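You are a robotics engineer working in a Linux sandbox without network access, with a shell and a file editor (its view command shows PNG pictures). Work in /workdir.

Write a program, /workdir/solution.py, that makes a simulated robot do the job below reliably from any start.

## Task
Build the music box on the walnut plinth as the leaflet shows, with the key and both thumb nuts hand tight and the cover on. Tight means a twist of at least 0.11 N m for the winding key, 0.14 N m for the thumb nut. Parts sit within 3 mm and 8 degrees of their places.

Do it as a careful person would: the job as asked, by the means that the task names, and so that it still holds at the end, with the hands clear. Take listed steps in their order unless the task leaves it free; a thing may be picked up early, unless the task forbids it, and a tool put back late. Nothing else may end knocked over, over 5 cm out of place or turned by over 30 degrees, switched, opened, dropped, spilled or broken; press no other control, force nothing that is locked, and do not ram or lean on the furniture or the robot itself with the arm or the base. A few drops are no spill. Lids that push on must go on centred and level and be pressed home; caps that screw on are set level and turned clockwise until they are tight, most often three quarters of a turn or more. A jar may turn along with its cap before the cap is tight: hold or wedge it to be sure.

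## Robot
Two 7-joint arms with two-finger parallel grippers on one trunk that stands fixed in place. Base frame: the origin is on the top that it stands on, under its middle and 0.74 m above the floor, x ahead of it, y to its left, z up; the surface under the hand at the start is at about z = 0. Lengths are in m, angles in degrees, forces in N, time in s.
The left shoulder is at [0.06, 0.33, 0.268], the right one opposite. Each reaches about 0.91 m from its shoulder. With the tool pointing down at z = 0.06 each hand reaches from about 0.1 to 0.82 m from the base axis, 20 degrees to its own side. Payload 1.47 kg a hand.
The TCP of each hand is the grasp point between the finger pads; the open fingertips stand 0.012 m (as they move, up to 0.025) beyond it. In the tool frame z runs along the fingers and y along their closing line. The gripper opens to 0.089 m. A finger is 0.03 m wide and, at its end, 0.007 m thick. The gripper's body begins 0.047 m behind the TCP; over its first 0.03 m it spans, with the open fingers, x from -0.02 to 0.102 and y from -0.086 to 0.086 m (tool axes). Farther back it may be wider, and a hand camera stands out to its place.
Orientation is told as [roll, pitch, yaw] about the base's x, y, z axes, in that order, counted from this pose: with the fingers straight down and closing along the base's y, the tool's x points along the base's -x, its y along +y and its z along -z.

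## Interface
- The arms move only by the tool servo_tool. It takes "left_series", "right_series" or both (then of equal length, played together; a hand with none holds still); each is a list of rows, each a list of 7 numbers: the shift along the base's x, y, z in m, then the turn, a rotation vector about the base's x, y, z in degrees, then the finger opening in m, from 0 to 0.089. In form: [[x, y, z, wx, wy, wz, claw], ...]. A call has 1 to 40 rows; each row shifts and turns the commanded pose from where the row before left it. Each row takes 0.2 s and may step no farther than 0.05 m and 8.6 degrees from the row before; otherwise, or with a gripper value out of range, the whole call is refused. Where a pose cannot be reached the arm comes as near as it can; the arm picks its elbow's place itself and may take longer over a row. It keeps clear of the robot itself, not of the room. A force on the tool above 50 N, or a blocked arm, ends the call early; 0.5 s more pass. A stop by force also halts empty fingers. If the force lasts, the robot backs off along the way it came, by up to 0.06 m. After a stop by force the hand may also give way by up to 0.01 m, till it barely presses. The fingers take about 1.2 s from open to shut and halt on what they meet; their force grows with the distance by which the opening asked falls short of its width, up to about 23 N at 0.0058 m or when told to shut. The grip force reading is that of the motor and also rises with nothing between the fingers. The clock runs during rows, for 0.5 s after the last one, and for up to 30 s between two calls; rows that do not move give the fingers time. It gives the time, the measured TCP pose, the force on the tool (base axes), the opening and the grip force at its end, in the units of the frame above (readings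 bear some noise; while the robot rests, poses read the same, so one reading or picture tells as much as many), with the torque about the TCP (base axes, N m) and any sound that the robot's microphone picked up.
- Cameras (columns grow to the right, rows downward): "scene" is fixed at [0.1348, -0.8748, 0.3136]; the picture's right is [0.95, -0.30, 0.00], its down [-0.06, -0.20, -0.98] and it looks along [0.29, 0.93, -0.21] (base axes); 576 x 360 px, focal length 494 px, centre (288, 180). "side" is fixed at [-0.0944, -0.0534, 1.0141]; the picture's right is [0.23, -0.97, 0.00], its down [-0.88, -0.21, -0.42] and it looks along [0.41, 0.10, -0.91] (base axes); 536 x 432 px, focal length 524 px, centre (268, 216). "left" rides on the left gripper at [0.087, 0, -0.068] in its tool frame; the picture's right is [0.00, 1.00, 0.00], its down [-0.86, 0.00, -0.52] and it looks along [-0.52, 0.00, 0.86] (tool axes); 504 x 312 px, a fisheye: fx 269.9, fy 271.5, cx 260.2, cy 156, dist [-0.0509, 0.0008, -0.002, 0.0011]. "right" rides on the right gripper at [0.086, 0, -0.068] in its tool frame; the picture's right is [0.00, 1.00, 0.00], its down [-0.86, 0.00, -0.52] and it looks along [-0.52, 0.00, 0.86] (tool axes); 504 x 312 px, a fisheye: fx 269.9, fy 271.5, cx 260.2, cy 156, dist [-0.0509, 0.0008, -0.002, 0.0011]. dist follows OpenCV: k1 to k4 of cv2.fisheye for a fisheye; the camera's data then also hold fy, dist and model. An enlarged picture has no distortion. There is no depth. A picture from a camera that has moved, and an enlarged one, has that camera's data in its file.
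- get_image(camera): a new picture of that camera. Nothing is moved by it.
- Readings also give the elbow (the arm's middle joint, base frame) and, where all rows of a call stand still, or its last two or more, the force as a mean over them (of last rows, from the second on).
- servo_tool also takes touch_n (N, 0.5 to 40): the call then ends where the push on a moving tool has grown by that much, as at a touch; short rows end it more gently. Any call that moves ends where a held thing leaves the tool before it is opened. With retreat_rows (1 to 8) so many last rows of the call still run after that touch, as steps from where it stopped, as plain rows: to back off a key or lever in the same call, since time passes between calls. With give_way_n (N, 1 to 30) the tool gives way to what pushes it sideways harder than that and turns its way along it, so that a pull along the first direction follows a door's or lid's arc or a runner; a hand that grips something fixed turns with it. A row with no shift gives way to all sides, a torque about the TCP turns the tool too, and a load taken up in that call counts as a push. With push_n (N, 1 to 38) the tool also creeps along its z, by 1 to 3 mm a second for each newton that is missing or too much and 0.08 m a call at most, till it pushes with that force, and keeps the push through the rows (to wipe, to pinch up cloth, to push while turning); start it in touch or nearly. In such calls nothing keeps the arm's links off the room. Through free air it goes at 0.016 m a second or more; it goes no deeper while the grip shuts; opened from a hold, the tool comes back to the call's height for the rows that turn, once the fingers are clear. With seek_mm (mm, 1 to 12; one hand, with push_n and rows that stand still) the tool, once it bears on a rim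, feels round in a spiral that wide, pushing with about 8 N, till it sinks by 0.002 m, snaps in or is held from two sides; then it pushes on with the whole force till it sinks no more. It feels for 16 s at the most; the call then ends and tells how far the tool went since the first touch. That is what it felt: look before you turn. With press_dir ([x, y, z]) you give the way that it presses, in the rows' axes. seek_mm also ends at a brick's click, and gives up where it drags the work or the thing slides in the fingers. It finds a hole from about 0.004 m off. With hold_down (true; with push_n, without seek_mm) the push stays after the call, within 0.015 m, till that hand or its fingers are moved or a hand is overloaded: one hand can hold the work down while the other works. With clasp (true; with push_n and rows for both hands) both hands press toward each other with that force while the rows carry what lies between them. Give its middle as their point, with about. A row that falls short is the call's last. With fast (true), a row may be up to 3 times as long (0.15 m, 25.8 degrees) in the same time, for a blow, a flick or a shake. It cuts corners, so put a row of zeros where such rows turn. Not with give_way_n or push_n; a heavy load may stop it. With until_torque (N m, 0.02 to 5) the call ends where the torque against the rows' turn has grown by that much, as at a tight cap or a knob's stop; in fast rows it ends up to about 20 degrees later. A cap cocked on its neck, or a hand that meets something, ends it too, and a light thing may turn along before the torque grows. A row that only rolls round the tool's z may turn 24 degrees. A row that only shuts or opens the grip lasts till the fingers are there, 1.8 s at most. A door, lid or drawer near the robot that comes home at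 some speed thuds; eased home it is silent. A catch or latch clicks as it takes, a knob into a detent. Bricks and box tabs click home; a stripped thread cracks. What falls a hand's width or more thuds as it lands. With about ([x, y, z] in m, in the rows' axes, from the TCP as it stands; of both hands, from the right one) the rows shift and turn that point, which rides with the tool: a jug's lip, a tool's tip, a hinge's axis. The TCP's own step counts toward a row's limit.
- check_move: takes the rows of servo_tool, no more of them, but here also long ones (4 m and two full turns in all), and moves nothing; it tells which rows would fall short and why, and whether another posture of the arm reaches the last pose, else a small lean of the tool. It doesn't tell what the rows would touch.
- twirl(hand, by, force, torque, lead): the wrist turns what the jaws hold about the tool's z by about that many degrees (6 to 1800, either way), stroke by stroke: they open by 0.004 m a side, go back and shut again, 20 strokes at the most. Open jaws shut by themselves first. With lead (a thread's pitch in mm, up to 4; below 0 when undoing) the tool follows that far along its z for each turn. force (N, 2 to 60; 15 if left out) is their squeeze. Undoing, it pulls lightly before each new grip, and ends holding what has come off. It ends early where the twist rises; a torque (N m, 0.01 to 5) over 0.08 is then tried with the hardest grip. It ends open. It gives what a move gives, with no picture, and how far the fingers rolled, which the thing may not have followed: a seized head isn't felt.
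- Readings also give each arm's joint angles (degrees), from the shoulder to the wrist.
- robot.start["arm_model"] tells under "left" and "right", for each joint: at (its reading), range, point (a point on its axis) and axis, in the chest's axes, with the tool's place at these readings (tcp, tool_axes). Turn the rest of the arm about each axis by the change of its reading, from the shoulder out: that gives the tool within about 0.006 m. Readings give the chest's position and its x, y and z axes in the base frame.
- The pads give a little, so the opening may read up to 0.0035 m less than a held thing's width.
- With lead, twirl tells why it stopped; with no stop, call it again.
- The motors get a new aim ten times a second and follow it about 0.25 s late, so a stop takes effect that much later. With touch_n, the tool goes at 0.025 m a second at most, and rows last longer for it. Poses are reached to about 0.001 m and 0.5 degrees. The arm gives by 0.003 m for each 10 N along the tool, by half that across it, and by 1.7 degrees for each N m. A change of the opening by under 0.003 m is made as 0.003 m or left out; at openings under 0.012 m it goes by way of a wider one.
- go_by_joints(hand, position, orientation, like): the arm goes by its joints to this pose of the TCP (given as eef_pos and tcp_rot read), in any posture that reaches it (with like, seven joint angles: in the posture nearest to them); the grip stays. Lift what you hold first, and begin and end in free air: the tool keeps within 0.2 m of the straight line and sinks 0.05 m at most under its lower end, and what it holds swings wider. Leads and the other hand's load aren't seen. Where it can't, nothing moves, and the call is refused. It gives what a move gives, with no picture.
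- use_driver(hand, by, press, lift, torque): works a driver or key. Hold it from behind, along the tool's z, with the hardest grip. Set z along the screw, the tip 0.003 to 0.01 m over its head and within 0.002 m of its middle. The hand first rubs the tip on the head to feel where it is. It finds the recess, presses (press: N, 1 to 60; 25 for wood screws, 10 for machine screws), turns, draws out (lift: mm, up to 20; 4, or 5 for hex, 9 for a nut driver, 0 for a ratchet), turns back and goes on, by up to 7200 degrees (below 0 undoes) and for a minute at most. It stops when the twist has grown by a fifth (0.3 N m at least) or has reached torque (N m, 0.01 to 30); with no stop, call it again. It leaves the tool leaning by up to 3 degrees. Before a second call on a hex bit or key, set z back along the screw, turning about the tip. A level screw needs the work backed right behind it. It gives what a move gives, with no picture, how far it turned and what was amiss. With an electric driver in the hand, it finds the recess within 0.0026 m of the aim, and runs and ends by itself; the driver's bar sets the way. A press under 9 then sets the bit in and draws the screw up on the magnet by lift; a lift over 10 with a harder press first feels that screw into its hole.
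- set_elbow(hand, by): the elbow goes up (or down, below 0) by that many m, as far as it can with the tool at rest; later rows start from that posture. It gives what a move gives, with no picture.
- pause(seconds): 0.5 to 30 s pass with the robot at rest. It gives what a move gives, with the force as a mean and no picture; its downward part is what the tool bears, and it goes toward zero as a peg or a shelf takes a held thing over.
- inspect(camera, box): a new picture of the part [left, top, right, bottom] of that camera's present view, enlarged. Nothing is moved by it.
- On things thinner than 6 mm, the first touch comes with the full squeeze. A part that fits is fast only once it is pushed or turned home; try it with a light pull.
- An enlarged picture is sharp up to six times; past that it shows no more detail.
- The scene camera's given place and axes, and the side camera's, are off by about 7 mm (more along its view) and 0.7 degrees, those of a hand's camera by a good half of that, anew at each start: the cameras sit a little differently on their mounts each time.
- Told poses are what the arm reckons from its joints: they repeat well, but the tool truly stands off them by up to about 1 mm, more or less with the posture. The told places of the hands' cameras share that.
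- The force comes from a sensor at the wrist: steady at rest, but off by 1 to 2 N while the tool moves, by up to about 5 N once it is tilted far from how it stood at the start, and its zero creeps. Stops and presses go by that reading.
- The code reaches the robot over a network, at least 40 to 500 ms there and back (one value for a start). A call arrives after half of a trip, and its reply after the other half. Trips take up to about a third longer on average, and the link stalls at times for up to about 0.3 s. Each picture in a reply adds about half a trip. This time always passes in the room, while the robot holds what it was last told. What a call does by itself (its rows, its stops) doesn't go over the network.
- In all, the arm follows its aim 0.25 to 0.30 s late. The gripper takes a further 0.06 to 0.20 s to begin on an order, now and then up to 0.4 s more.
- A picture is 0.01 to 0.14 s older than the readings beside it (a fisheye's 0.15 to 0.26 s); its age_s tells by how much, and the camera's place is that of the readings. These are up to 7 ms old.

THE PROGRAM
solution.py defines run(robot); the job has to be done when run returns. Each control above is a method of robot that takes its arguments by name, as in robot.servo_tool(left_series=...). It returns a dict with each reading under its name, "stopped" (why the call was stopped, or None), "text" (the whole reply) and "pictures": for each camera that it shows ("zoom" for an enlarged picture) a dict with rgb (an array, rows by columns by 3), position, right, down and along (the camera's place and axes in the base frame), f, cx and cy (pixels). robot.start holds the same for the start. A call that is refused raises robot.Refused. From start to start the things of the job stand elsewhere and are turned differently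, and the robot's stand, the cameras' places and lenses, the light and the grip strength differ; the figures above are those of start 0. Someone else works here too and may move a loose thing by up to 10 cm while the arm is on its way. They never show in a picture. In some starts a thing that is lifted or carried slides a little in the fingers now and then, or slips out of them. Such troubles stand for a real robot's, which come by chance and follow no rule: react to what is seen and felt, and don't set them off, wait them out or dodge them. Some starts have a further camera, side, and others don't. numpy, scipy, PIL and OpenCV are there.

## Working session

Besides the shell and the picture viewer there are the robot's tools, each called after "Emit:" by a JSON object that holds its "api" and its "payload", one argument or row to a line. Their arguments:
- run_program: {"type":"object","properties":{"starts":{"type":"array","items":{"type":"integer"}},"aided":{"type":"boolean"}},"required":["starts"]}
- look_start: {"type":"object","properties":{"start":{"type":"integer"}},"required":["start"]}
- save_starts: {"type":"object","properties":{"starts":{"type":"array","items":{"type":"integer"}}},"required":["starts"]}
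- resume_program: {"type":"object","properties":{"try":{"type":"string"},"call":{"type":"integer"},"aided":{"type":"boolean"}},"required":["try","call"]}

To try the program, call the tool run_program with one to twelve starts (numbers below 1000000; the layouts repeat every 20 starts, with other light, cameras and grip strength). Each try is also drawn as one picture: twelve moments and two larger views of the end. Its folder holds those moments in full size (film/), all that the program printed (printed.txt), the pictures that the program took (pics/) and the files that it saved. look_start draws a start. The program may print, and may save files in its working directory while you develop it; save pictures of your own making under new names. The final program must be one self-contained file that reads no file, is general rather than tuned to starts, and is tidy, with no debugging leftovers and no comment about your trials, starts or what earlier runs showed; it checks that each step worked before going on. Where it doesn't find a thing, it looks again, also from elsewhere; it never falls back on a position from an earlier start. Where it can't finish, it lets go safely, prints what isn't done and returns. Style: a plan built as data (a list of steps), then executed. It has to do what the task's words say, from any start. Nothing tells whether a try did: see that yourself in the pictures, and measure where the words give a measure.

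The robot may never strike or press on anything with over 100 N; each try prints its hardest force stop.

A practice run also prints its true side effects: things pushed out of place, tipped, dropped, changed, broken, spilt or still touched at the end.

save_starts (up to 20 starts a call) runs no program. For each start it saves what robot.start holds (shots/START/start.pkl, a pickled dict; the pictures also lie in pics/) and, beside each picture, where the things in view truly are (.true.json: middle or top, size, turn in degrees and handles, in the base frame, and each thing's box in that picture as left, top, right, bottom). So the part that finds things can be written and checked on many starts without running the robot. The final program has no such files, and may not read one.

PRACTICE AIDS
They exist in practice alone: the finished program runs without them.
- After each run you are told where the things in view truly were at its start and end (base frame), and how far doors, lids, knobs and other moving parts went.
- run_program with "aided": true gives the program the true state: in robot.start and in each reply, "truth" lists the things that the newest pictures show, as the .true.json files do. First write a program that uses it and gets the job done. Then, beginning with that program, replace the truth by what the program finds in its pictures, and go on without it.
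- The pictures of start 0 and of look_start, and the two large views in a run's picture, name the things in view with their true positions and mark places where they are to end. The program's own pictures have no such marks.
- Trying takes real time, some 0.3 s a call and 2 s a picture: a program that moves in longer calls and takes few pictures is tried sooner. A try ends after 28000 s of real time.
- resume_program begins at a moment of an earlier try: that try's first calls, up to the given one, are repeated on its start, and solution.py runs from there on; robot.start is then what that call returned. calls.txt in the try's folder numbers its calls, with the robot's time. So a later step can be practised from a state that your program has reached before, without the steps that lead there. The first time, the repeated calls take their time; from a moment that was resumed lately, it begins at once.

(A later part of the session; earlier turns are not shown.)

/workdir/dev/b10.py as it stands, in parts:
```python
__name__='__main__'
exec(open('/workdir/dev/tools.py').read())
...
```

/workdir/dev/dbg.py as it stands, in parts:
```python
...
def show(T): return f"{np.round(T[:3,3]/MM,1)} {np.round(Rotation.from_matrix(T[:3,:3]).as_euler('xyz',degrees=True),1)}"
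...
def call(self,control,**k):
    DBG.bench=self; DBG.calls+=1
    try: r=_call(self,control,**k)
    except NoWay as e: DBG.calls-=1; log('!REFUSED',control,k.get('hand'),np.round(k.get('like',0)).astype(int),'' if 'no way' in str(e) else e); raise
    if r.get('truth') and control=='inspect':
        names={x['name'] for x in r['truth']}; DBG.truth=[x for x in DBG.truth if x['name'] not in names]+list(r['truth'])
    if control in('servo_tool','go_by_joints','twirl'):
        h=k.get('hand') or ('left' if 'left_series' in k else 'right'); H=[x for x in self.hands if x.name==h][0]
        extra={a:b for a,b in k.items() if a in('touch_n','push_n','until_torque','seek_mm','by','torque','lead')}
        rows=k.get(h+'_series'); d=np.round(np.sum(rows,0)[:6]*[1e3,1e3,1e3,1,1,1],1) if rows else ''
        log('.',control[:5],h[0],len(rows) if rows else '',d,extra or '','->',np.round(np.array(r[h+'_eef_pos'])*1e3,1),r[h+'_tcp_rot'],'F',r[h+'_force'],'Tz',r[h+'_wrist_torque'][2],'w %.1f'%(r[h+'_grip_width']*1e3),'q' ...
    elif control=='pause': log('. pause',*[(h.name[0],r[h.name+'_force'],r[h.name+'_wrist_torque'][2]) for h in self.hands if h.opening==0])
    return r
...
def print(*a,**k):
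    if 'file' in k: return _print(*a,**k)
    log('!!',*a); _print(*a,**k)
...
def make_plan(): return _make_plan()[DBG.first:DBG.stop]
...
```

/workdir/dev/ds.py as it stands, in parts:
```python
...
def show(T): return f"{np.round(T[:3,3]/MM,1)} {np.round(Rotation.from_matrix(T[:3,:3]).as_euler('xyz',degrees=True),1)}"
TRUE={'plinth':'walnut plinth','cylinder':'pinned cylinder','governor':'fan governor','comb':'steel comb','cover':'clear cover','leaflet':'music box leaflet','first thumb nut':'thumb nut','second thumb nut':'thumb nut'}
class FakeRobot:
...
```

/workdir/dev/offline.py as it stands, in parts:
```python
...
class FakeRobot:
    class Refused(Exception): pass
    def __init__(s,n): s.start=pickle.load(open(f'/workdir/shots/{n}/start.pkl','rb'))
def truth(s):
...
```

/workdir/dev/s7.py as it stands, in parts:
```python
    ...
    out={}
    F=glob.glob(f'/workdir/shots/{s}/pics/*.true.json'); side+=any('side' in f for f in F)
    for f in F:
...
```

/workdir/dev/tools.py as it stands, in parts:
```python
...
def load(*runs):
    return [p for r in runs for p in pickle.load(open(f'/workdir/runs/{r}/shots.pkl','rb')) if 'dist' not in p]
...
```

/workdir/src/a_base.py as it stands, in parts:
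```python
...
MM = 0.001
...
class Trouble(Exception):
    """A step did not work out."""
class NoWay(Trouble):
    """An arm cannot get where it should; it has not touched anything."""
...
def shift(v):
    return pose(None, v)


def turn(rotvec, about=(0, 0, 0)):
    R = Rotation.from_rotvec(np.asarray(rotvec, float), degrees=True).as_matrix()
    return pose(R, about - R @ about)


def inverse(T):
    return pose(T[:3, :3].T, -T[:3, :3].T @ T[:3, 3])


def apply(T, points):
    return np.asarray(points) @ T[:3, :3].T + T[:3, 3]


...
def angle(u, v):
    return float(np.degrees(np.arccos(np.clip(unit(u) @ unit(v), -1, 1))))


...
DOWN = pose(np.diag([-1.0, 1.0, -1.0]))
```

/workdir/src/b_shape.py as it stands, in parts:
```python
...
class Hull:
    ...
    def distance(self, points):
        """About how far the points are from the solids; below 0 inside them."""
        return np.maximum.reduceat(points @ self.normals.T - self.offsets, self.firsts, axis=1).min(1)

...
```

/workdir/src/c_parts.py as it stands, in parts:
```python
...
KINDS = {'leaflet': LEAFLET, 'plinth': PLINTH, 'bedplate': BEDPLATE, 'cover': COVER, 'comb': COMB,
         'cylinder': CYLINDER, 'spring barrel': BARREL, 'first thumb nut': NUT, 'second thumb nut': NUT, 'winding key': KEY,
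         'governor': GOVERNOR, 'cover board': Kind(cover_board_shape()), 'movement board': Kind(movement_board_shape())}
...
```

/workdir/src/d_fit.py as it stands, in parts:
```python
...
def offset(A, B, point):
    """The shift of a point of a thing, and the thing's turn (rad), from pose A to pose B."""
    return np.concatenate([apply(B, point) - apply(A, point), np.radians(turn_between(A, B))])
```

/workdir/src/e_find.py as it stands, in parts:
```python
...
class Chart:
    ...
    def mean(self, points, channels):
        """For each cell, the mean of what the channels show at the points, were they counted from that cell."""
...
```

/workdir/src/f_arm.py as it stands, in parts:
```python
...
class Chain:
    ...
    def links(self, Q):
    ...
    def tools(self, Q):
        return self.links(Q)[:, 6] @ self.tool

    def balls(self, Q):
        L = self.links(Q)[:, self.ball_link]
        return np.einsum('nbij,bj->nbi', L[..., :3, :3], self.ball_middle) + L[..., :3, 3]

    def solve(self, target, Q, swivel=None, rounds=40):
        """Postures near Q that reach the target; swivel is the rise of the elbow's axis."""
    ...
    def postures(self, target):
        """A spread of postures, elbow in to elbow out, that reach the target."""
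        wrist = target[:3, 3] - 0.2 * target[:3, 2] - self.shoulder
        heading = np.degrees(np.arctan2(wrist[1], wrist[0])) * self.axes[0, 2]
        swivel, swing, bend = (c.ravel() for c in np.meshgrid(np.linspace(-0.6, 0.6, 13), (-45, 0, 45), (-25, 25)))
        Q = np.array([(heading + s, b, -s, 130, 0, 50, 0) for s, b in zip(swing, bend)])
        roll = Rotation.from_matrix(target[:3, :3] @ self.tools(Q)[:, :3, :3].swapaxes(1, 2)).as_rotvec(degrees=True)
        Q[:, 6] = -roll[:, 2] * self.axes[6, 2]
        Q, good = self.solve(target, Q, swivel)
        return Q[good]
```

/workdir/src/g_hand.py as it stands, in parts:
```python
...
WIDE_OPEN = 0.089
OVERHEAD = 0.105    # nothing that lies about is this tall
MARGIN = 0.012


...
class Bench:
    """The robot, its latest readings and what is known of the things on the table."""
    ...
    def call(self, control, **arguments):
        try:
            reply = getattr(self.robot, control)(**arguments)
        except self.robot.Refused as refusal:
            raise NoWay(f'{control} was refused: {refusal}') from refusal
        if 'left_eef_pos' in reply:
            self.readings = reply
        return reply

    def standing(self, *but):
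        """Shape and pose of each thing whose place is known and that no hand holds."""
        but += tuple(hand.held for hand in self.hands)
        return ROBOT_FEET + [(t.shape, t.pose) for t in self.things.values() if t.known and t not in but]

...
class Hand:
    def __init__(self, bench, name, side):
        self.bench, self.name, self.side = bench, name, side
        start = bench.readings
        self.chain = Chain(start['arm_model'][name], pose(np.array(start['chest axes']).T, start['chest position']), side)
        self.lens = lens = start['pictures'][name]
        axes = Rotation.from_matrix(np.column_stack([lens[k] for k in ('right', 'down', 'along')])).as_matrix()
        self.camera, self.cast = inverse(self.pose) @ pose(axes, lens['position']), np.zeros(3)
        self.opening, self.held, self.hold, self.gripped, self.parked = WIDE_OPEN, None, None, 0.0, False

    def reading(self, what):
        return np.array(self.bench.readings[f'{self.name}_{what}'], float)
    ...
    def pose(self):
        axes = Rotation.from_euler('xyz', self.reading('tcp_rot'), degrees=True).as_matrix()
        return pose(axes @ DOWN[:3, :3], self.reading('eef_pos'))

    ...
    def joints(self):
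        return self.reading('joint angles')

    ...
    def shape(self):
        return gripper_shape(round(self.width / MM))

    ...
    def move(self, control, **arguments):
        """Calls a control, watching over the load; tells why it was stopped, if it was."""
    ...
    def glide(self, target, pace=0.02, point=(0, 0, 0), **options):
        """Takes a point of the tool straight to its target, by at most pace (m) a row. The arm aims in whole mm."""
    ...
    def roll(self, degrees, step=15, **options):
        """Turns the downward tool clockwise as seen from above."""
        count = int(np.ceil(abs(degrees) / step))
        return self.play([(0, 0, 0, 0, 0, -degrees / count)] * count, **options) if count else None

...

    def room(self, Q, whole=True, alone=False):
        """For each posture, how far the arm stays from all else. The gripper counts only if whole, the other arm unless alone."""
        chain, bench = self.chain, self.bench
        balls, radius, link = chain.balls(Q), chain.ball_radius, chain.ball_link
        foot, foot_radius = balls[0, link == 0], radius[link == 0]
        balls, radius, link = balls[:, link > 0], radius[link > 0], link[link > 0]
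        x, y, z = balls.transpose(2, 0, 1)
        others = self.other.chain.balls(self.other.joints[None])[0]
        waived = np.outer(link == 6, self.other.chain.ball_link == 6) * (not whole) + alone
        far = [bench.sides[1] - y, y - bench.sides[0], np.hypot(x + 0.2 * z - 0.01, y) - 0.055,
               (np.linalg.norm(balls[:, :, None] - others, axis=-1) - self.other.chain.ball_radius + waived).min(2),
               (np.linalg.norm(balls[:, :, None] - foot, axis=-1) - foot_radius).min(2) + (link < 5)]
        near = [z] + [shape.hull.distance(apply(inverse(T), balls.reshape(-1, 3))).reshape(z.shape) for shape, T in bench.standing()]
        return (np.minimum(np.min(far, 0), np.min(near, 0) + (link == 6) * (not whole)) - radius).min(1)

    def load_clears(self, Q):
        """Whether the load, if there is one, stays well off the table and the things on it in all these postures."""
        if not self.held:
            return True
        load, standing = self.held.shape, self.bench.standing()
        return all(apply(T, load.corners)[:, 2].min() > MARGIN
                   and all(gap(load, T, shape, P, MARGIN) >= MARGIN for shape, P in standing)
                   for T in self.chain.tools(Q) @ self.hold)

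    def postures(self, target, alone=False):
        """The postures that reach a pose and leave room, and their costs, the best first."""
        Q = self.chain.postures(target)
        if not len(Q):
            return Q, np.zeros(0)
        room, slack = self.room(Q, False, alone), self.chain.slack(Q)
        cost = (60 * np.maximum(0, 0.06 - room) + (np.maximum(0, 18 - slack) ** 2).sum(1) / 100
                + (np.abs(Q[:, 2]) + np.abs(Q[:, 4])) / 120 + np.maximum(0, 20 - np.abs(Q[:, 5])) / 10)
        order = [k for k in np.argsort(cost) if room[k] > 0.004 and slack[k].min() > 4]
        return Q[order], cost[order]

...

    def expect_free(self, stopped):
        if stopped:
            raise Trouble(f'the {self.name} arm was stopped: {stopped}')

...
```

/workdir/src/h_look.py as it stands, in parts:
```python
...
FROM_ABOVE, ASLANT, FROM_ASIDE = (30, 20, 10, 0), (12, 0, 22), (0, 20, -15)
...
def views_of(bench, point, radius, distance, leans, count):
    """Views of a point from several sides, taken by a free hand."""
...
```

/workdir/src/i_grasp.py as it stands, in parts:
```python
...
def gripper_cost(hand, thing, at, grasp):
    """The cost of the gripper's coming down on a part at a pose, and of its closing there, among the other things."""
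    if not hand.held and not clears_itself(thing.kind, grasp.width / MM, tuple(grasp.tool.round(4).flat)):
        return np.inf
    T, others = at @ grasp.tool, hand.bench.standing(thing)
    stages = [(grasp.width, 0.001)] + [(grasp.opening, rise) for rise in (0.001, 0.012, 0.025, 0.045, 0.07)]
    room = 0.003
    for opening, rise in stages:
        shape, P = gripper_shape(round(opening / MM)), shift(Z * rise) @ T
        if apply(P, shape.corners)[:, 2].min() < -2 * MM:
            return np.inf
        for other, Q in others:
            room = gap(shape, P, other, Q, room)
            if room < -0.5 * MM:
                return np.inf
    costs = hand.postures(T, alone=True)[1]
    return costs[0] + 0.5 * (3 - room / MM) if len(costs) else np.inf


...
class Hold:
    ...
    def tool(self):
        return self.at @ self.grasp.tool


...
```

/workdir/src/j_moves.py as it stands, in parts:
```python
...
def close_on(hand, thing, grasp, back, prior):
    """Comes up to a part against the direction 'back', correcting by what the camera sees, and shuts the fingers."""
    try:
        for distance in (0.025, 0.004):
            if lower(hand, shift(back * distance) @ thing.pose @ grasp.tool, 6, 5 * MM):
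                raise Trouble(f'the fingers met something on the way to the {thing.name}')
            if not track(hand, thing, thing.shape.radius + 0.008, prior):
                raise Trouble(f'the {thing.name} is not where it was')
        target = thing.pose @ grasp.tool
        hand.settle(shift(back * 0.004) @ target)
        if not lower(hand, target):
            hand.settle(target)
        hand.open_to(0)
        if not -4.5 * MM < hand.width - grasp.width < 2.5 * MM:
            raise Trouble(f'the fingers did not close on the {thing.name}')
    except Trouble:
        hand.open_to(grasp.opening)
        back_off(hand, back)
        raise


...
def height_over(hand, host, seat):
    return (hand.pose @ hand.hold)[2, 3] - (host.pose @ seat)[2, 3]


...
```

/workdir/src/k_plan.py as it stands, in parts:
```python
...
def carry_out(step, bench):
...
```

```bash
cd /workdir; cat > dev/x3.py <<'EOF'
exec(open('/workdir/dev/ds.py').read())
d='/workdir/runs/030_start111'; b=Bench(FakeRobot(d)); print(b.sides); h=b.hands[0]; c=h.chain
for q in ([24,-63,44,171,37,77,-28],[43,-58,16,159,12,86,-11],[45,-39,12,147,13,77,40]):
    B=c.balls(np.array([q],float))[0]; k=np.argmax(B[:,1]+c.ball_radius); print(q,'max y',c.ball_link[k],B[k]*1e3,c.ball_radius[k]); print([(int(l),*np.round(p*1e3).astype(int).tolist()) for l,p in zip(c.ball_link,B) if l in(2,3,4)])
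print([k for k in b.readings['pictures']])
for s in (100,101):
    d=f'/workdir/runs/031_start{s}'; b=Bench(FakeRobot(d)); data,glides=pickle.load(open(d+'/x1.pkl','rb'))
    for name,q0,q1 in glides[::5]:
        c=b.hands[name=='right'].chain; T=c.tools(q1[None])[0]; (p,),ok=c.solve(T,[q0]); sw=lambda q:(c.links(q[None])[0,3,:3,:3]@c.axes[3])[2]
        print(name[0],q0.round().astype(int),q1.round().astype(int),'pred',p.round().astype(int),'swivel %.2f -> %.2f (pred %.2f)'%(sw(q0),sw(q1),sw(p)))
EOF
python3 dev/x3.py | sed -E 's/ +/ /g'; ls runs/030_start111/film | head -20
```

```text
(np.float64(-0.797164357166872), 0.5)
[24, -63, 44, 171, 37, 77, -28] max y 3 [-128.24 440.74 487.44] 0.046
[(2, -135, 402, 390), (2, -156, 399, 412), (2, -178, 396, 435), (3, -128, 441, 487), (3, -97, 402, 491), (3, -66, 364, 494), (3, -35, 326, 498), (3, -50, 287, 457), (3, -23, 258, 432), (3, 5, 228, 407), (4, 56, 256, 400), (4, 89, 242, 387), (4, 122, 228, 374)]
[43, -58, 16, 159, 12, 86, -11] max y 3 [-47.12 521.83 486.12] 0.046
[(2, -85, 458, 412), (2, -98, 464, 439), (2, -112, 471, 466), (3, -47, 522, 486), (3, -21, 483, 502), (3, 5, 444, 518), (3, 31, 405, 534), (3, 2, 357, 517), (3, 19, 314, 505), (3, 37, 272, 492), (4, 94, 283, 487), (4, 122, 258, 480), (4, 150, 234, 472)]
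[45, -39, 12, 147, 13, 77, 40] max y 3 [ 18.74 473.4 539.33] 0.046
[(2, -39, 423, 467), (2, -44, 424, 498), (2, -50, 424, 528), (3, 19, 473, 539), (3, 46, 433, 550), (3, 73, 393, 561), (3, 100, 353, 572), (3, 67, 306, 558), (3, 81, 264, 542), (3, 96, 222, 526), (4, 152, 231, 512), (4, 177, 206, 500), (4, 203, 181, 488)]
['scene', 'right', 'left', 'side']
l [ 20 -13 26 137 7 54 23] [ 20 -17 25 130 8 65 22] pred [ 20 -17 25 130 8 65 22] swivel 0.10 -> 0.12 (pred 0.12)
l [ 51 -3 7 134 0 49 66] [ 51 -8 7 128 1 60 66] pred [ 51 -8 7 129 1 60 66] swivel 0.01 -> 0.02 (pred 0.02)
l [ 1 -31 21 156 13 55 -22] [ 2 -36 19 149 12 66 -22] pred [ 1 -36 19 149 12 66 -22] swivel 0.19 -> 0.19 (pred 0.19)
l [ 57 12 2 114 0 54 138] [ 56 8 2 108 0 64 138] pred [ 57 8 2 108 0 64 138] swivel -0.01 -> -0.01 (pred -0.00)
l [ 6 -63 26 156 32 86 -135] [ 4 -60 22 146 28 93 -133] pred [ 4 -60 22 146 29 93 -133] swivel 0.38 -> 0.32 (pred 0.32)
l [ -4 -32 21 147 12 64 -135] [ -3 -34 18 139 11 74 -134] pred [ -4 -34 19 139 11 74 -135] swivel 0.19 -> 0.18 (pred 0.18)
l [ 7 -79 38 157 34 88 128] [ 4 -75 32 147 28 94 127] pred [ 4 -75 32 147 28 94 127] swivel 0.60 -> 0.51 (pred 0.51)
l [ 9 -18 16 133 36 74 -148] [ 9 -20 14 125 34 83 -144] pred [ 8 -20 15 125 35 83 -144] swivel 0.09 -> 0.09 (pred 0.09)
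r [ 55 -1 -11 114 0 66 -79] [ 54 -2 -10 105 0 76 -79] pred [ 55 -2 -11 105 0 76 -79] swivel 0.00 -> 0.01 (pred 0.01)
r [100 -15 -21 137 -6 57 87] [ 99 -18 -19 130 -6 67 87] pred [100 -18 -20 130 -6 67 87] swivel 0.09 -> 0.10 (pred 0.11)
r [ 64 -50 2 155 2 75 90] [ 63 -49 3 145 2 84 90] pred [ 64 -49 2 145 2 84 90] swivel -0.03 -> -0.04 (pred -0.03)
r [ 39 -45 2 170 -23 55 114] [ 39 -51 2 162 -20 67 109] pred [ 40 -51 2 162 -20 67 110] swivel -0.02 -> -0.03 (pred -0.02)
r [ -8 -68 0 164 9 79 38] [ -8 -65 0 153 9 87 39] pred [ -7 -65 0 153 9 87 39] swivel -0.01 -> -0.00 (pred -0.00)
r [-25 -7 45 130 -17 77 73] [-24 -12 43 124 -14 86 67] pred [-25 -12 44 124 -14 86 67] swivel -0.09 -> -0.14 (pred -0.15)
r [ 79 -5 1 138 7 39 93] [ 78 -11 2 133 6 49 94] pred [ 79 -11 1 133 6 49 94] swivel -0.00 -> -0.00 (pred -0.00)
r [ 107 -10 -34 139 -7 49 -103] [ 106 -15 -31 133 -9 60 -101] pred [ 107 -16 -32 133 -10 60 -100] swivel 0.10 -> 0.14 (pred 0.14)
l [ -5 -29 0 148 0 60 -11] [ -4 -32 0 140 0 71 -10] pred [ -5 -31 0 140 0 71 -10] swivel -0.00 -> -0.00 (pred -0.00)
l [ -4 -54 30 159 25 73 156] [ -5 -55 26 150 21 83 156] pred [ -5 -55 26 150 21 83 156] swivel 0.41 -> 0.36 (pred 0.36)
l [ 36 5 3 128 45 81 -100] [ 35 0 3 124 44 88 -94] pred [ 36 0 3 124 44 88 -94] swivel -0.00 -> 0.00 (pred 0.00)
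l [ 54 -19 -1 135 0 63 -75] [ 53 -20 0 127 0 74 -75] pred [ 54 -21 -1 127 0 73 -75] swivel -0.00 -> -0.00 (pred -0.00)
l [58 13 0 95 6 80 -9] [58 13 1 86 5 90 -8] pred [58 13 0 86 5 90 -8] swivel -0.00 -> -0.00 (pred -0.00)
l [ 9 -12 -2 134 4 67 -157] [ 9 -15 -2 126 3 78 -156] pred [ 9 -15 -2 126 3 78 -156] swivel -0.01 -> -0.01 (pred -0.01)
l [ 38 -17 20 128 -3 73 -70] [ 38 -18 19 119 -3 82 -71] pred [ 38 -18 19 119 -3 82 -71] swivel 0.10 -> 0.10 (pred 0.10)
l [ 33 -24 1 157 27 39 -2] [ 31 -31 1 151 23 50 3] pred [ 31 -31 1 151 22 50 3] swivel 0.00 -> 0.01 (pred 0.01)
l [ 44 11 0 122 40 51 -145] [ 44 6 0 119 36 59 -139] pred [ 44 6 -1 119 36 59 -139] swivel 0.00 -> 0.00 (pred 0.00)
r [ -9 -59 0 167 19 47 41] [-11 -59 0 157 18 57 44] pred [-11 -59 0 157 18 57 44] swivel -0.00 -> -0.00 (pred -0.00)
r [ 60 -25 2 152 1 52 121] [ 59 -29 2 146 1 64 120] pred [ 60 -29 1 146 1 64 121] swivel -0.01 -> -0.02 (pred -0.01)
r [ 36 1 17 131 22 58 19] [ 36 -4 16 126 21 68 21] pred [ 36 -4 16 126 21 68 21] swivel 0.00 -> -0.02 (pred -0.02)
r [ 8 -30 14 142 7 68 155] [ 8 -32 13 134 7 78 155] pred [ 8 -32 13 134 6 78 155] swivel -0.12 -> -0.12 (pred -0.12)
r [ 36 -37 1 148 0 68 99] [ 36 -38 1 139 1 79 99] pred [ 36 -38 1 139 0 79 99] swivel -0.01 -> -0.01 (pred -0.01)
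r [-24 -84 35 173 52 79 -94] [-29 -81 27 164 43 85 -93] pred [-29 -81 27 164 43 85 -93] swivel -0.57 -> -0.45 (pred -0.45)
r [ -4 -51 -1 164 19 58 -129] [ -4 -53 -2 155 17 68 -126] pred [ -5 -53 -1 155 17 68 -126] swivel 0.01 -> 0.02 (pred 0.01)
r [ 57 -5 1 134 0 50 -90] [ 57 -9 1 129 0 61 -90] pred [ 57 -9 1 129 0 61 -90] swivel -0.00 -> -0.00 (pred -0.00)
r [ 68 -24 1 136 -8 73 -2] [ 68 -25 2 127 -8 83 -4] pred [ 68 -25 1 127 -8 83 -4] swivel -0.01 -> -0.01 (pred -0.01)
00_0s.png
01_35s.png
02_72s.png
03_163s.png
04_227s.png
05_313s.png
06_454s.png
07_643s.png
08_844s.png
09_1043s.png
10_1221s.png
11_1412s.png
```

View /workdir/runs/030_start111/film.png

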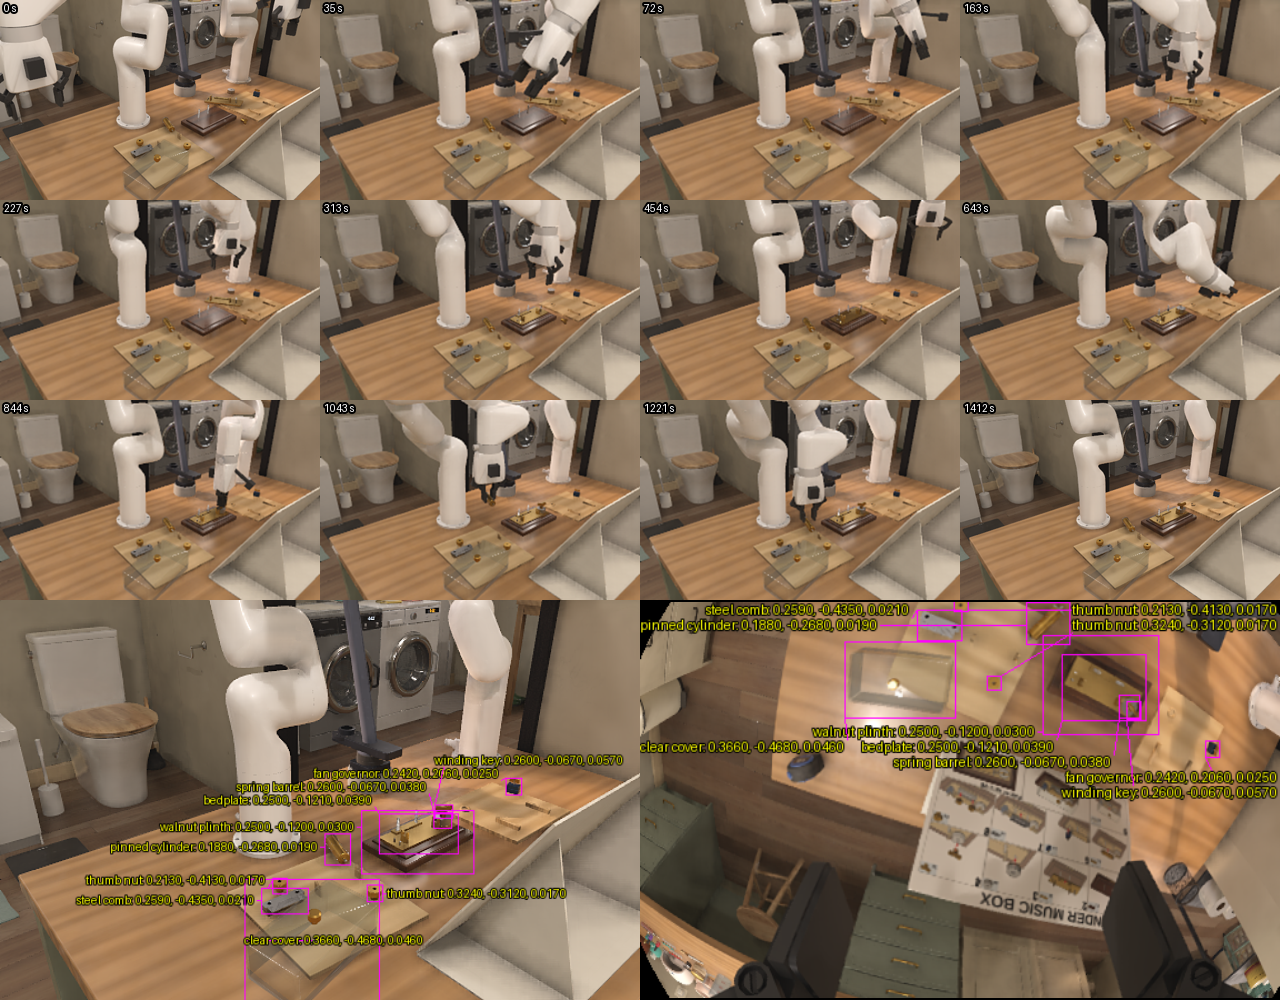

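```bash
cd /workdir; python3 - <<'EOF'
def sub(path, a, b, n=1):
    s=open(path).read(); assert s.count(a)>=1, (path,a); open(path,'w').write(s.replace(a,b) if n==0 else s.replace(a,b,n))
sub('src/f_arm.py','''        Q, good = self.solve(target, Q, swivel)
        return Q[good]
''','''        Q, good = self.solve(target, Q, swivel)
        repeated = np.triu(np.abs(Q[:, None] - Q).max(2) < 4, 1) & good[:, None]
        return Q[good & ~repeated.any(0)]
''')
s=open('src/g_hand.py').read()
a=s.index("    def room(self"); b=s.index("    def load_clears")
s=s[:a]+'''    def room(self, Q, whole=True, alone=False):
        """For each posture, how far the arm stays from all else. The gripper counts only if whole, the other arm unless alone."""
        chain, other, bench = self.chain, self.other.chain, self.bench
        balls, radius, link = chain.balls(Q), chain.ball_radius, chain.ball_link
        x, y, z = balls.transpose(2, 0, 1)
        own = np.linalg.norm(balls[:, :, None] - balls[:, None, link < 3], axis=-1) - (radius + 0.012 * (link == 0))[link < 3]
        others = np.linalg.norm(balls[:, :, None] - other.balls(self.other.joints[None]), axis=-1) - other.ball_radius
        waived = np.outer(link == 6, other.ball_link == 6) * (not whole) + alone
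        far = [bench.sides[1] - y, y - bench.sides[0], np.hypot(x + 0.2 * z - 0.01, y) - 0.055,
               (others + waived).min(2), own.min(2) + (link < 5)]
        near = [z] + [shape.hull.distance(apply(inverse(T), balls.reshape(-1, 3))).reshape(z.shape) for shape, T in bench.standing()]
        return (np.minimum(np.min(far, 0), np.min(near, 0) + (link == 6) * (not whole)) - radius)[:, link > 0].min(1)

'''+s[b:]
a=s.index("    def postures(self"); b=s.index("    def expect_free")
s=s[:a]+'''    def postures(self, target, alone=False, rise=0.0):
        """The postures that reach a pose and leave room, also when risen so far, and their costs, the best first."""
        Q = self.chain.postures(target)
        if not len(Q):
            return Q, np.zeros(0)
        room, slack = self.room(Q, False, alone), self.chain.slack(Q)
        if rise:
            above, reached = self.chain.solve(shift(Z * rise) @ target, Q)
            room = np.minimum(room, self.room(above, False, alone)) * reached
        failures = sum(np.linalg.norm(offset(T, target, (0, 0, 0)) / (0.02, 0.02, 0.02, 0.3, 0.3, 0.3)) < 1 for T in self.failures)
        cost = (60 * np.maximum(0, 0.05 - room) + (np.maximum(0, 18 - slack) ** 2).sum(1) / 100 + 3 * failures
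                + (np.abs(Q[:, 2]) + np.abs(Q[:, 4])) / 120 + np.maximum(0, 20 - Q[:, 5]).clip(0, 25) / 10)
        order = [k for k in np.argsort(cost) if room[k] > 0.004 and slack[k].min() > 4]
        return Q[order], cost[order]

    def lowest(self, T):
        """How high the lowest point of the gripper and its load is at a pose."""
        points = [self.shape.corners] + ([apply(self.hold, self.held.shape.corners)] if self.held else [])
        return apply(T, np.vstack(points))[:, 2].min()

    def raised(self, T, height):
        return shift(Z * max(0, height - self.lowest(T))) @ T

    def ways_up(self, T, Q, costs):
        """(cost, pose, posture) that the arm can rise to from a pose in these postures. A load is best kept low."""
        ways, tightest = [], np.minimum(self.room(Q, False), 4 * MM) - MM
        for height in np.unique(np.maximum(self.lowest(T), CROSSING_HEIGHTS)):
            if len(Q):
                Q, good = self.chain.solve(self.raised(T, height), Q)
                good &= self.room(Q, False) > tightest
                extra = 10 * abs(height - OVERHEAD * (not self.held))
                ways += [(cost + extra + 5 * (room < 3 * MM), self.raised(T, height), q)
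                         for cost, q, room in zip(costs[good], Q[good], self.room(Q)[good]) if room > 3 * MM or height >= OVERHEAD]
                Q, costs, tightest = Q[good], costs[good], tightest[good]
        return ways

    def is_clear(self, first, last):
        """Whether the arm has room all the way from one posture to another."""
        path = np.linspace(first, last, 4 + int(np.abs(last - first).max() / 3))
        room = self.room(path)
        return room[-1] > 3 * MM and room.min() > min(room[0] - MM, room[-1] - MM, MARGIN) and self.load_clears(path)

    def routes(self, target, least):
        """Yields a pose to rise to and the postures to pass from there: first direct ways, then those by the open middle."""
        Q, costs = self.postures(target, rise=least)
        if not len(Q):
            return
        ends = self.ways_up(shift(Z * least) @ target, Q[:8], costs[:8])
        pairs = sorted(itertools.product(self.ways_up(self.pose, self.joints[None], np.zeros(1)), ends),
                       key=lambda pair: pair[0][0] + pair[1][0] + np.abs(pair[0][2] - pair[1][2]).max() / 200)
        for (_, begin, first), (_, _, last) in pairs[:40]:
            if self.is_clear(first, last):
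                yield begin, [last]
        for y, z in ((0.16, 0.2), (0.16, 0.36), (0.33, 0.45)):
            for middle in self.postures(shift((0.32, y * self.side, z)) @ DOWN)[0][:1]:
                for (_, begin, first), (_, _, last) in pairs[::1 + len(pairs) // 20]:
                    middle[6] = (first[6] + last[6]) / 2
                    if self.is_clear(first, middle) and self.is_clear(middle, last):
                        yield begin, [middle, last]

    def travel(self, target, least=0.0):
        """Rises, crosses over by the joints and arrives at or straight above the target, at least so far above."""
        for refusals in range(6):
            for begin, postures in itertools.islice(self.routes(target, least), 3 * refusals, 3 * refusals + 1):
                if begin[2, 3] > self.pose[2, 3] + 2 * MM:
                    self.expect_free(self.glide(begin))
                if all(map(self.jump, postures)):
                    return
                break
            else:
                break
        self.failures.append(target)
        raise NoWay(f'the {self.name} arm finds no free way')

    def jump(self, posture):
        """Goes to a posture by the joints; tells whether the arm agreed to."""
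        T = self.chain.tools(posture[None])[0]
        angles = Rotation.from_matrix(T[:3, :3] @ DOWN[:3, :3]).as_euler('xyz', degrees=True)
        try:
            self.expect_free(self.move('go_by_joints', hand=self.name, position=T[:3, 3].tolist(),
                                       orientation=angles.tolist(), like=posture.tolist()))
        except NoWay:
            return False
        return True

'''+s[b:]
s=s.replace("MARGIN = 0.012\n","CROSSING_HEIGHTS = (0.045, 0.075, OVERHEAD, 0.14, 0.19, 0.26)\nMARGIN = 0.012\n")
s=s.replace("self.opening, self.held, self.hold, self.gripped, self.parked = WIDE_OPEN, None, None, 0.0, False\n","self.opening, self.held, self.hold, self.gripped, self.parked = WIDE_OPEN, None, None, 0.0, False\n        self.failures = []    # poses that it tried to get to in vain\n")
open('src/g_hand.py','w').write(s)
sub('src/i_grasp.py',"costs = hand.postures(T, alone=True)[1]","costs = hand.postures(T, alone=True, rise=0.05)[1]")
sub('src/j_moves.py',"""                raise Trouble(f'the fingers met something on the way to the {thing.name}')""","""                hand.failures.append(thing.pose @ grasp.tool)
                raise Trouble(f'the fingers met something on the way to the {thing.name}')""")
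EOF
cat > dev/x4.py <<'EOF'
exec(open('/workdir/dev/ds.py').read())
# how well does FK from joints match the told pose?
import re
for s in (100,101,111):
    d=f'/workdir/runs/030_start{s}'; b=Bench(FakeRobot(d)); E=[]
    for f in sorted(glob.glob(d+'/state*.pkl')):
        b.readings=pickle.load(open(f,'rb'))['readings']
        for h in b.hands: E.append(offset(h.pose,h.chain.tools(h.joints[None])[0],np.zeros(3))*([1e3]*3+[57.3]*3))
    print(s,np.abs(E).max(0),np.abs(E).mean(0))
EOF
python3 dev/x4.py
```

```text
100 [0.86 0.6  0.72 0.08 0.14 0.08] [0.28 0.17 0.31 0.04 0.06 0.04]
101 [0.65 0.92 0.67 0.1  0.14 0.11] [0.27 0.29 0.22 0.04 0.06 0.05]
111 [0.69 1.14 0.34 0.1  0.11 0.15] [0.33 0.23 0.19 0.04 0.03 0.05]
```

```bash
cd /workdir; python3 - <<'EOF'
s=open('src/g_hand.py').read()
a=s.index("    def is_clear(self"); b=s.index("    def expect_free")
s=s[:a]+'''    def is_clear(self, first, last):
        """Whether the arm has room all the way from one posture to another, and has not refused such a move."""
        if any(np.abs(refused - (first, last)).max() < 15 for refused in self.refusals):
            return False
        path = np.linspace(first, last, 4 + int(np.abs(last - first).max() / 3))
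        room = self.room(path)
        return room[-1] > 3 * MM and room.min() > min(room[0] - MM, room[-1] - MM, MARGIN) and self.load_clears(path)

    def route(self, target, least):
        """A pose to rise to and the postures to pass from there: directly or else by way of the open middle."""
        Q, costs = self.postures(target, rise=least)
        ends = self.ways_up(shift(Z * least) @ target, Q[:8], costs[:8]) if len(Q) else []
        pairs = sorted(itertools.product(self.ways_up(self.pose, self.joints[None], np.zeros(1)), ends),
                       key=lambda pair: pair[0][0] + pair[1][0] + np.abs(pair[0][2] - pair[1][2]).max() / 200)
        for (_, begin, first), (_, _, last) in pairs[:40]:
            if self.is_clear(first, last):
                return begin, [last]
        for y, z in ((0.16, 0.2), (0.16, 0.36), (0.33, 0.45)):
            for middle in self.postures(shift((0.32, y * self.side, z)) @ DOWN)[0][:1]:
                for (_, begin, first), (_, _, last) in pairs[::1 + len(pairs) // 20]:
                    middle[6] = (first[6] + last[6]) / 2
                    if self.is_clear(first, middle) and self.is_clear(middle, last):
                        return begin, [middle, last]
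        return None, None

    def travel(self, target, least=0.0):
        """Rises, crosses over by the joints and arrives at or straight above the target, at least so far above."""
        self.refusals = []
        while len(self.refusals) < 8:
            begin, postures = self.route(target, least)
            if not postures:
                break
            if begin[2, 3] > self.pose[2, 3] + 2 * MM:
                self.expect_free(self.glide(begin))
            if all(map(self.jump, postures)):
                return
        self.failures.append(target)
        raise NoWay(f'the {self.name} arm finds no free way')

    def jump(self, posture):
        """Goes to a posture by the joints; tells whether the arm agreed to."""
        T = self.chain.tools(posture[None])[0]
        angles = Rotation.from_matrix(T[:3, :3] @ DOWN[:3, :3]).as_euler('xyz', degrees=True)
        try:
            self.expect_free(self.move('go_by_joints', hand=self.name, position=T[:3, 3].tolist(),
                                       orientation=angles.tolist(), like=posture.tolist()))
        except NoWay:
            self.refusals.append(np.array([self.joints, posture]))
            return False
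        return True

'''+s[b:]
s=s.replace("        self.failures = []    # poses that it tried to get to in vain\n","        self.failures, self.refusals = [], []    # poses that it did not get to, and moves that the arm refused\n")
open('src/g_hand.py','w').write(s)
EOF
cat > dev/kin.py <<'EOF'
# kinematic stand-in: no vision, no contact
exec(open('/workdir/dev/ds.py').read())
import copy
def truth_of(s):
    out={}
    for f in glob.glob(f'/workdir/shots/{s}/pics/*.true.json'):
        for t in json.load(open(f))['things']: out[t['name'],tuple(t['centre'])]=t
    return list(out.values())
def from_truth(bench,truth):
    truth=list(truth)
    for n,t in bench.things.items():
        x=[x for x in truth if x['name']==TRUE.get(n,n)][0]; truth.remove(x); mid=t.shape.middle if n!='plinth' else np.array([0,0,.03])
        R=turn(Z*x['yaw'])
        if x['tilt']>20: R=R@(turn(X*x['tilt']) if n!='governor' else turn(Y*90) if x['centre'][2]<0.01 or 0.0135<x['centre'][2]<0.017 else turn(X*90))
        t.pose=shift(np.array(x['centre']))@R@shift(-mid); t.known=True
class Kin:
    class Refused(Exception): pass
    def __init__(s,n): s.start=pickle.load(open(f'/workdir/shots/{n}/start.pkl','rb')); s.r={k:v for k,v in s.start.items() if k!='pictures'}; s.warn=[]; s.n=0; s.via=0
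    def set(s,h,q):
        T=h.chain.tools(q[None])[0]; s.r=dict(s.r); s.r[h.name+'_joint angles']=q; s.r[h.name+'_eef_pos']=T[:3,3]
        s.r[h.name+'_tcp_rot']=Rotation.from_matrix(T[:3,:3]@DOWN[:3,:3]).as_euler('xyz',degrees=True); s.r['stopped']=None
        room=h.room(q[None],False)[0]
        if room<0: s.warn.append(f'{s.step}: {h.name} room {room*1e3:.0f}')
    def servo_tool(s,left_series=None,right_series=None,**k):
        h=s.bench.hands[left_series is None]; T=h.pose; q=h.joints; s.n+=1
        for row in left_series or right_series:
            T=shift(row[:3])@turn(row[3:6],T[:3,3])@T; (q,),ok=h.chain.solve(T,[q])
        if not ok[0]: s.warn.append(f'{s.step}: {h.name} glide falls short {np.round(q)}')
        s.set(h,q); s.r[h.name+'_grip_width']=max(row[6],s.widths.get(h.name,0)); return s.r
    def go_by_joints(s,hand,position,orientation,like): s.n+=1; s.set(s.bench.hands[hand=='right'],np.array(like)); return s.r
    def pause(s,seconds): s.r['stopped']=None; return s.r
class Dummy: pass
def _look(self,point,radius): v=Dummy(); v.camera=self.pose@self.camera; return v
Hand.look=_look
def take_stock(bench,views,names=KINDS): pass
def study(bench,thing):
    radius=thing.shape.radius+0.02; views_of(bench,thing.middle,radius,0.16+0.7*radius,FROM_ASIDE,2); return True
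def track(hand,thing,radius,prior): return True
def look_at_load(hand): pass
def calibrate(hand): return True
def tune(hand,point): return True
def twirl(hand,twist): hand.glide(shift(Z*-0.007)@hand.pose); return True
def wind(hand,twist): hand.roll(100-hand.wound); hand.roll(-180); hand.glide(shift(Z*-0.003)@hand.pose); return True
_close_on=close_on
def close_on(hand,thing,grasp,back,prior): hand.bench.robot.widths[hand.name]=grasp.width; _close_on(hand,thing,grasp,back,prior)
_put=put
def put(hand,host,seat,entry,stop): _put(hand,host,seat,entry,stop); hand.glide(shift(Z*(stop-height_over(hand,host,seat)))@hand.pose)
_lower=lower
def lower(hand,target,touch=4.0,pace=MM): return False if pace==0.5*MM else _lower(hand,target,touch,5*MM)
_plan_fetch=plan_fetch
def plan_fetch(bench,thing,goals):
    t0=time.time(); H=_plan_fetch(bench,thing,goals); bench.robot.plans.append(thing.name.split()[-1][:4]+':'+(''.join(f"{h.hand.name[0]}{angle(h.tool[:3,2],-Z):.0f}" for h in H[::len(H)-1]) + '*'*(len(H)>2) if H else 'NONE')+'(%.0fs)'%(time.time()-t0)); return H
def simulate(n,change=None):
    robot=Kin(n); robot.widths={}; robot.plans=[]; bench=robot.bench=Bench(robot); from_truth(bench,truth_of(n)); t0=time.time(); said=[]
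    if change: change(bench)
    global print
    real=print; print=lambda s: said.append(s)
    try:
        for step in make_plan():
            robot.step=str(step); ok=carry_out(step,bench)
            if not ok: said.append('FAILED '+str(step)); break
    finally: print=real
    print(n,'%.0fs'%(time.time()-t0),' '.join(robot.plans),flush=True)
    for s in said+sorted(set(robot.warn)): print('    ',s,flush=True)
    return bench
if __name__=='__main__':
    for n in map(int,sys.argv[1:]): simulate(n)
EOF
export OMP_NUM_THREADS=1 OPENBLAS_NUM_THREADS=1; (timeout 570 python3 dev/kin.py 0 1 2 3 4 5 6 7 8 9 > /tmp/a.txt 2>&1 &  timeout 570 python3 dev/kin.py 11 10 12 13 14 15 16 17 18 19 > /tmp/b.txt 2>&1; wait); cat /tmp/a.txt /tmp/b.txt | cut -c1-250
```

```text
0 77s bedp:l0l0(0s) barr:l23l23(30s) key:r8l0*(7s) cyli:r0r0(0s) gove:r0r0(3s) comb:r0r0(0s) nut:r0r0(2s) nut:r15r15(10s) cove:r0r0(0s)
1 82s bedp:l0l0(0s) barr:l23l22(42s) key:r7l0*(7s) cyli:r0r0(0s) gove:l8l8(2s) comb:r0r0(0s) nut:r0r0(2s) nut:r8r8(7s) cove:r0r0(0s)
2 143s bedp:l0l0(0s) barr:l23l23(39s) key:r9l0*(7s) cyli:r15r0(2s) gove:r0r0(4s) gove:r0r0(3s) gove:r0r0(7s) gove:r0r0(7s) gove:r23r23(8s) comb:r0r0(1s) nut:r0r0(0s) nut:r15r15(25s) cove:r0r0(0s)
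     While mounting the governor: the right arm finds no free way.
     While mounting the governor: the right arm finds no free way.
     While mounting the governor: the right arm finds no free way.
     While mounting the governor: the right arm finds no free way.
3 218s bedp:r0r0(0s) barr:r0r0(29s) barr:r0r0(28s) barr:r0r0(28s) barr:r0r0(27s) barr:r0r0(27s) barr:r0r0(27s) barr:r0r0(28s)
     While mounting the spring barrel: the right arm finds no free way.
     While mounting the spring barrel: the right arm finds no free way.
     While mounting the spring barrel: the right arm finds no free way.
     While mounting the spring barrel: the right arm finds no free way.
     While mounting the spring barrel: the right arm finds no free way.
     While mounting the spring barrel: the right arm finds no free way.
     While mounting the spring barrel: the right arm finds no free way.
     FAILED mounting the spring barrel
11 87s bedp:r0r0(0s) barr:l15l15(32s) key:l0r0*(8s) cyli:l0l0(6s) gove:l8l8(2s) comb:r0r0(1s) nut:r0r0(2s) nut:r15r15(13s) cove:r0r0(0s)
10 99s bedp:l0l0(0s) barr:l23l23(41s) key:l1r0*(9s) cyli:r15r0(0s) gove:l23l23(2s) comb:r0r0(1s) nut:r8r8(8s) nut:r15r15(13s) cove:r0r0(0s)
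```

```bash
cd /workdir; cat > dev/x5.py <<'EOF'
__name__='x'; exec(open('/workdir/dev/kin.py').read())
_travel=Hand.travel
def travel(self,target,least=0.0):
    try: _travel(self,target,least)
    except NoWay:
        if least:
            sys.stdout.write(f'{self.name} {show(target)} other q {self.other.joints.round()} {show(self.other.pose)}\n')
            Q=self.chain.postures(target); sys.stdout.write(f'{self.room(Q,False)*1e3} alone {self.room(Q,False,True)*1e3}\n')
            o=self.other.chain; B=self.chain.balls(Q[:1])[0]; O=o.balls(self.other.joints[None])[0]; D=np.linalg.norm(B[:,None]-O,axis=-1)-o.ball_radius-self.chain.ball_radius[:,None]
            i,j=np.unravel_index(D.argmin(),D.shape); sys.stdout.write(f'links {self.chain.ball_link[i]} {o.ball_link[j]} {B[i]} {O[j]}\n'); sys.exit()
        raise
Hand.travel=travel
simulate(int(sys.argv[1]))
EOF
export OMP_NUM_THREADS=1 OPENBLAS_NUM_THREADS=1; python3 dev/x5.py 3 & python3 dev/x5.py 2; wait
```

```text
right [189.  234.   32.6] [180.   0. -23.] other q [-32. -28.  12.  86.   7. 122. 143.] [300. 360. 550.] [180.  -0. 160.]
[-7.95 -7.95 -5.49 -2.78  0.16  1.16  1.18  1.19  1.2   1.21  1.22  1.23  1.24  1.25] alone [ 1.85  1.83 18.09 36.58 56.63 69.91 69.91 69.91 69.91 69.91 69.91 69.91 69.91 69.92]
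links 5 1 [0.16 0.21 0.29] [0.1  0.26 0.27]
right [ 99.  175.   30.9] [180.   0.  24.] other q [ -7. -27.  -0.  86.  -0. 121. 153.] [300. 360. 550.] [180.   0. 160.]
[-44.54 -44.57 -22.01 -22.04  -9.37  -9.38  -9.38  -9.38  -9.38  -9.38  -9.38  -9.38  -9.38  -9.38  -9.38] alone [-44.54 -44.57 -22.01 -22.04  -4.28  10.86  24.5   39.35  55.    70.21  70.21  70.21  70.21  70.21  70.21]
links 5 1 [0.1  0.18 0.29] [0.07 0.25 0.27]
```

```bash
cd /workdir; cat > dev/x6.py <<'EOF'
exec(open('/workdir/dev/ds.py').read())
b=Bench(FakeRobot('/workdir/runs/030_start100'))
for h in b.hands:
    for q in ((80,-8,-80,75,0,100,0),(80,-8,-85,65,0,110,0),(85,-10,-85,60,0,120,0)):
        q=np.array([q],float); B=h.chain.balls(q)[0]; print(h.name,q,show(h.chain.tools(q)[0]),'room %.0f'%(1e3*h.room(q)[0]),'link1',B[h.chain.ball_link==1][0],'ymin',np.abs(B[:,1]).min().round(2),'zmax',B[:,2].max().round(2))
EOF
python3 dev/x6.py; grep -h "go_by" runs/030_start104/log.txt | grep -E "550\." | head -4 | cut -c1-150
```

```text
left [[ 80.  -8. -80.  75.   0. 100.   0.]] [515.3 360.5 494.1] [172.1  -6.3   0.8] room -6 link1 [-0.02  0.32  0.27] ymin 0.3 zmax 0.75
left [[ 80.  -8. -85.  65.   0. 110.   0.]] [479.4 404.4 539.2] [172.   -5.6   5.7] room -20 link1 [-0.02  0.32  0.27] ymin 0.32 zmax 0.8
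left [[ 85. -10. -85.  60.   0. 120.   0.]] [442.2 379.7 554. ] [170.   -0.9   0.1] room -23 link1 [-0.02  0.32  0.27] ymin 0.32 zmax 0.81
right [[ 80.  -8. -80.  75.   0. 100.   0.]] [ 515.3 -360.6  494.2] [-172.1   -6.3   -0.8] room 70 link1 [-0.02 -0.32  0.27] ymin 0.3 zmax 0.75
right [[ 80.  -8. -85.  65.   0. 110.   0.]] [ 479.4 -404.5  539.3] [-172.    -5.6   -5.8] room 70 link1 [-0.02 -0.32  0.27] ymin 0.32 zmax 0.8
right [[ 85. -10. -85.  60.   0. 120.   0.]] [ 442.3 -379.8  554. ] [-170.    -0.9   -0.1] room 70 link1 [-0.02 -0.32  0.27] ymin 0.32 zmax 0.81
[   5    9    6] . go_by r    -> [ 299.8 -359.9  550. ] [-0.1, 0.2, 20.1] F [0.0, -0.2, 0.2] Tz -0.01 w 88.8 q [ -9 -27   1  86   0 121 152] room 70  
[  12   24   19] . go_by l    -> [300.1 359.9 550. ] [-0.2, 0.0, -20.0] F [0.0, -0.2, 0.3] Tz -0.01 w 88.8 q [-31 -28  12  86   7 122 143] room 56  he
[  85  163  333] . go_by r    -> [ 299.7 -360.5  550.1] [0.0, -0.2, 19.8] F [0.0, 0.0, -0.2] Tz -0.01 w 88.8 q [ -8 -27   0  86   0 121 153] room 70  
[ 233  420  638] . go_by l    -> [300.2 360.3 550.5] [-0.1, 0.0, -20.2] F [-0.6, 0.2, 0.3] Tz 0.0 w 44.0 q [-32 -28  12  85   7 122 142] room 56  head
```

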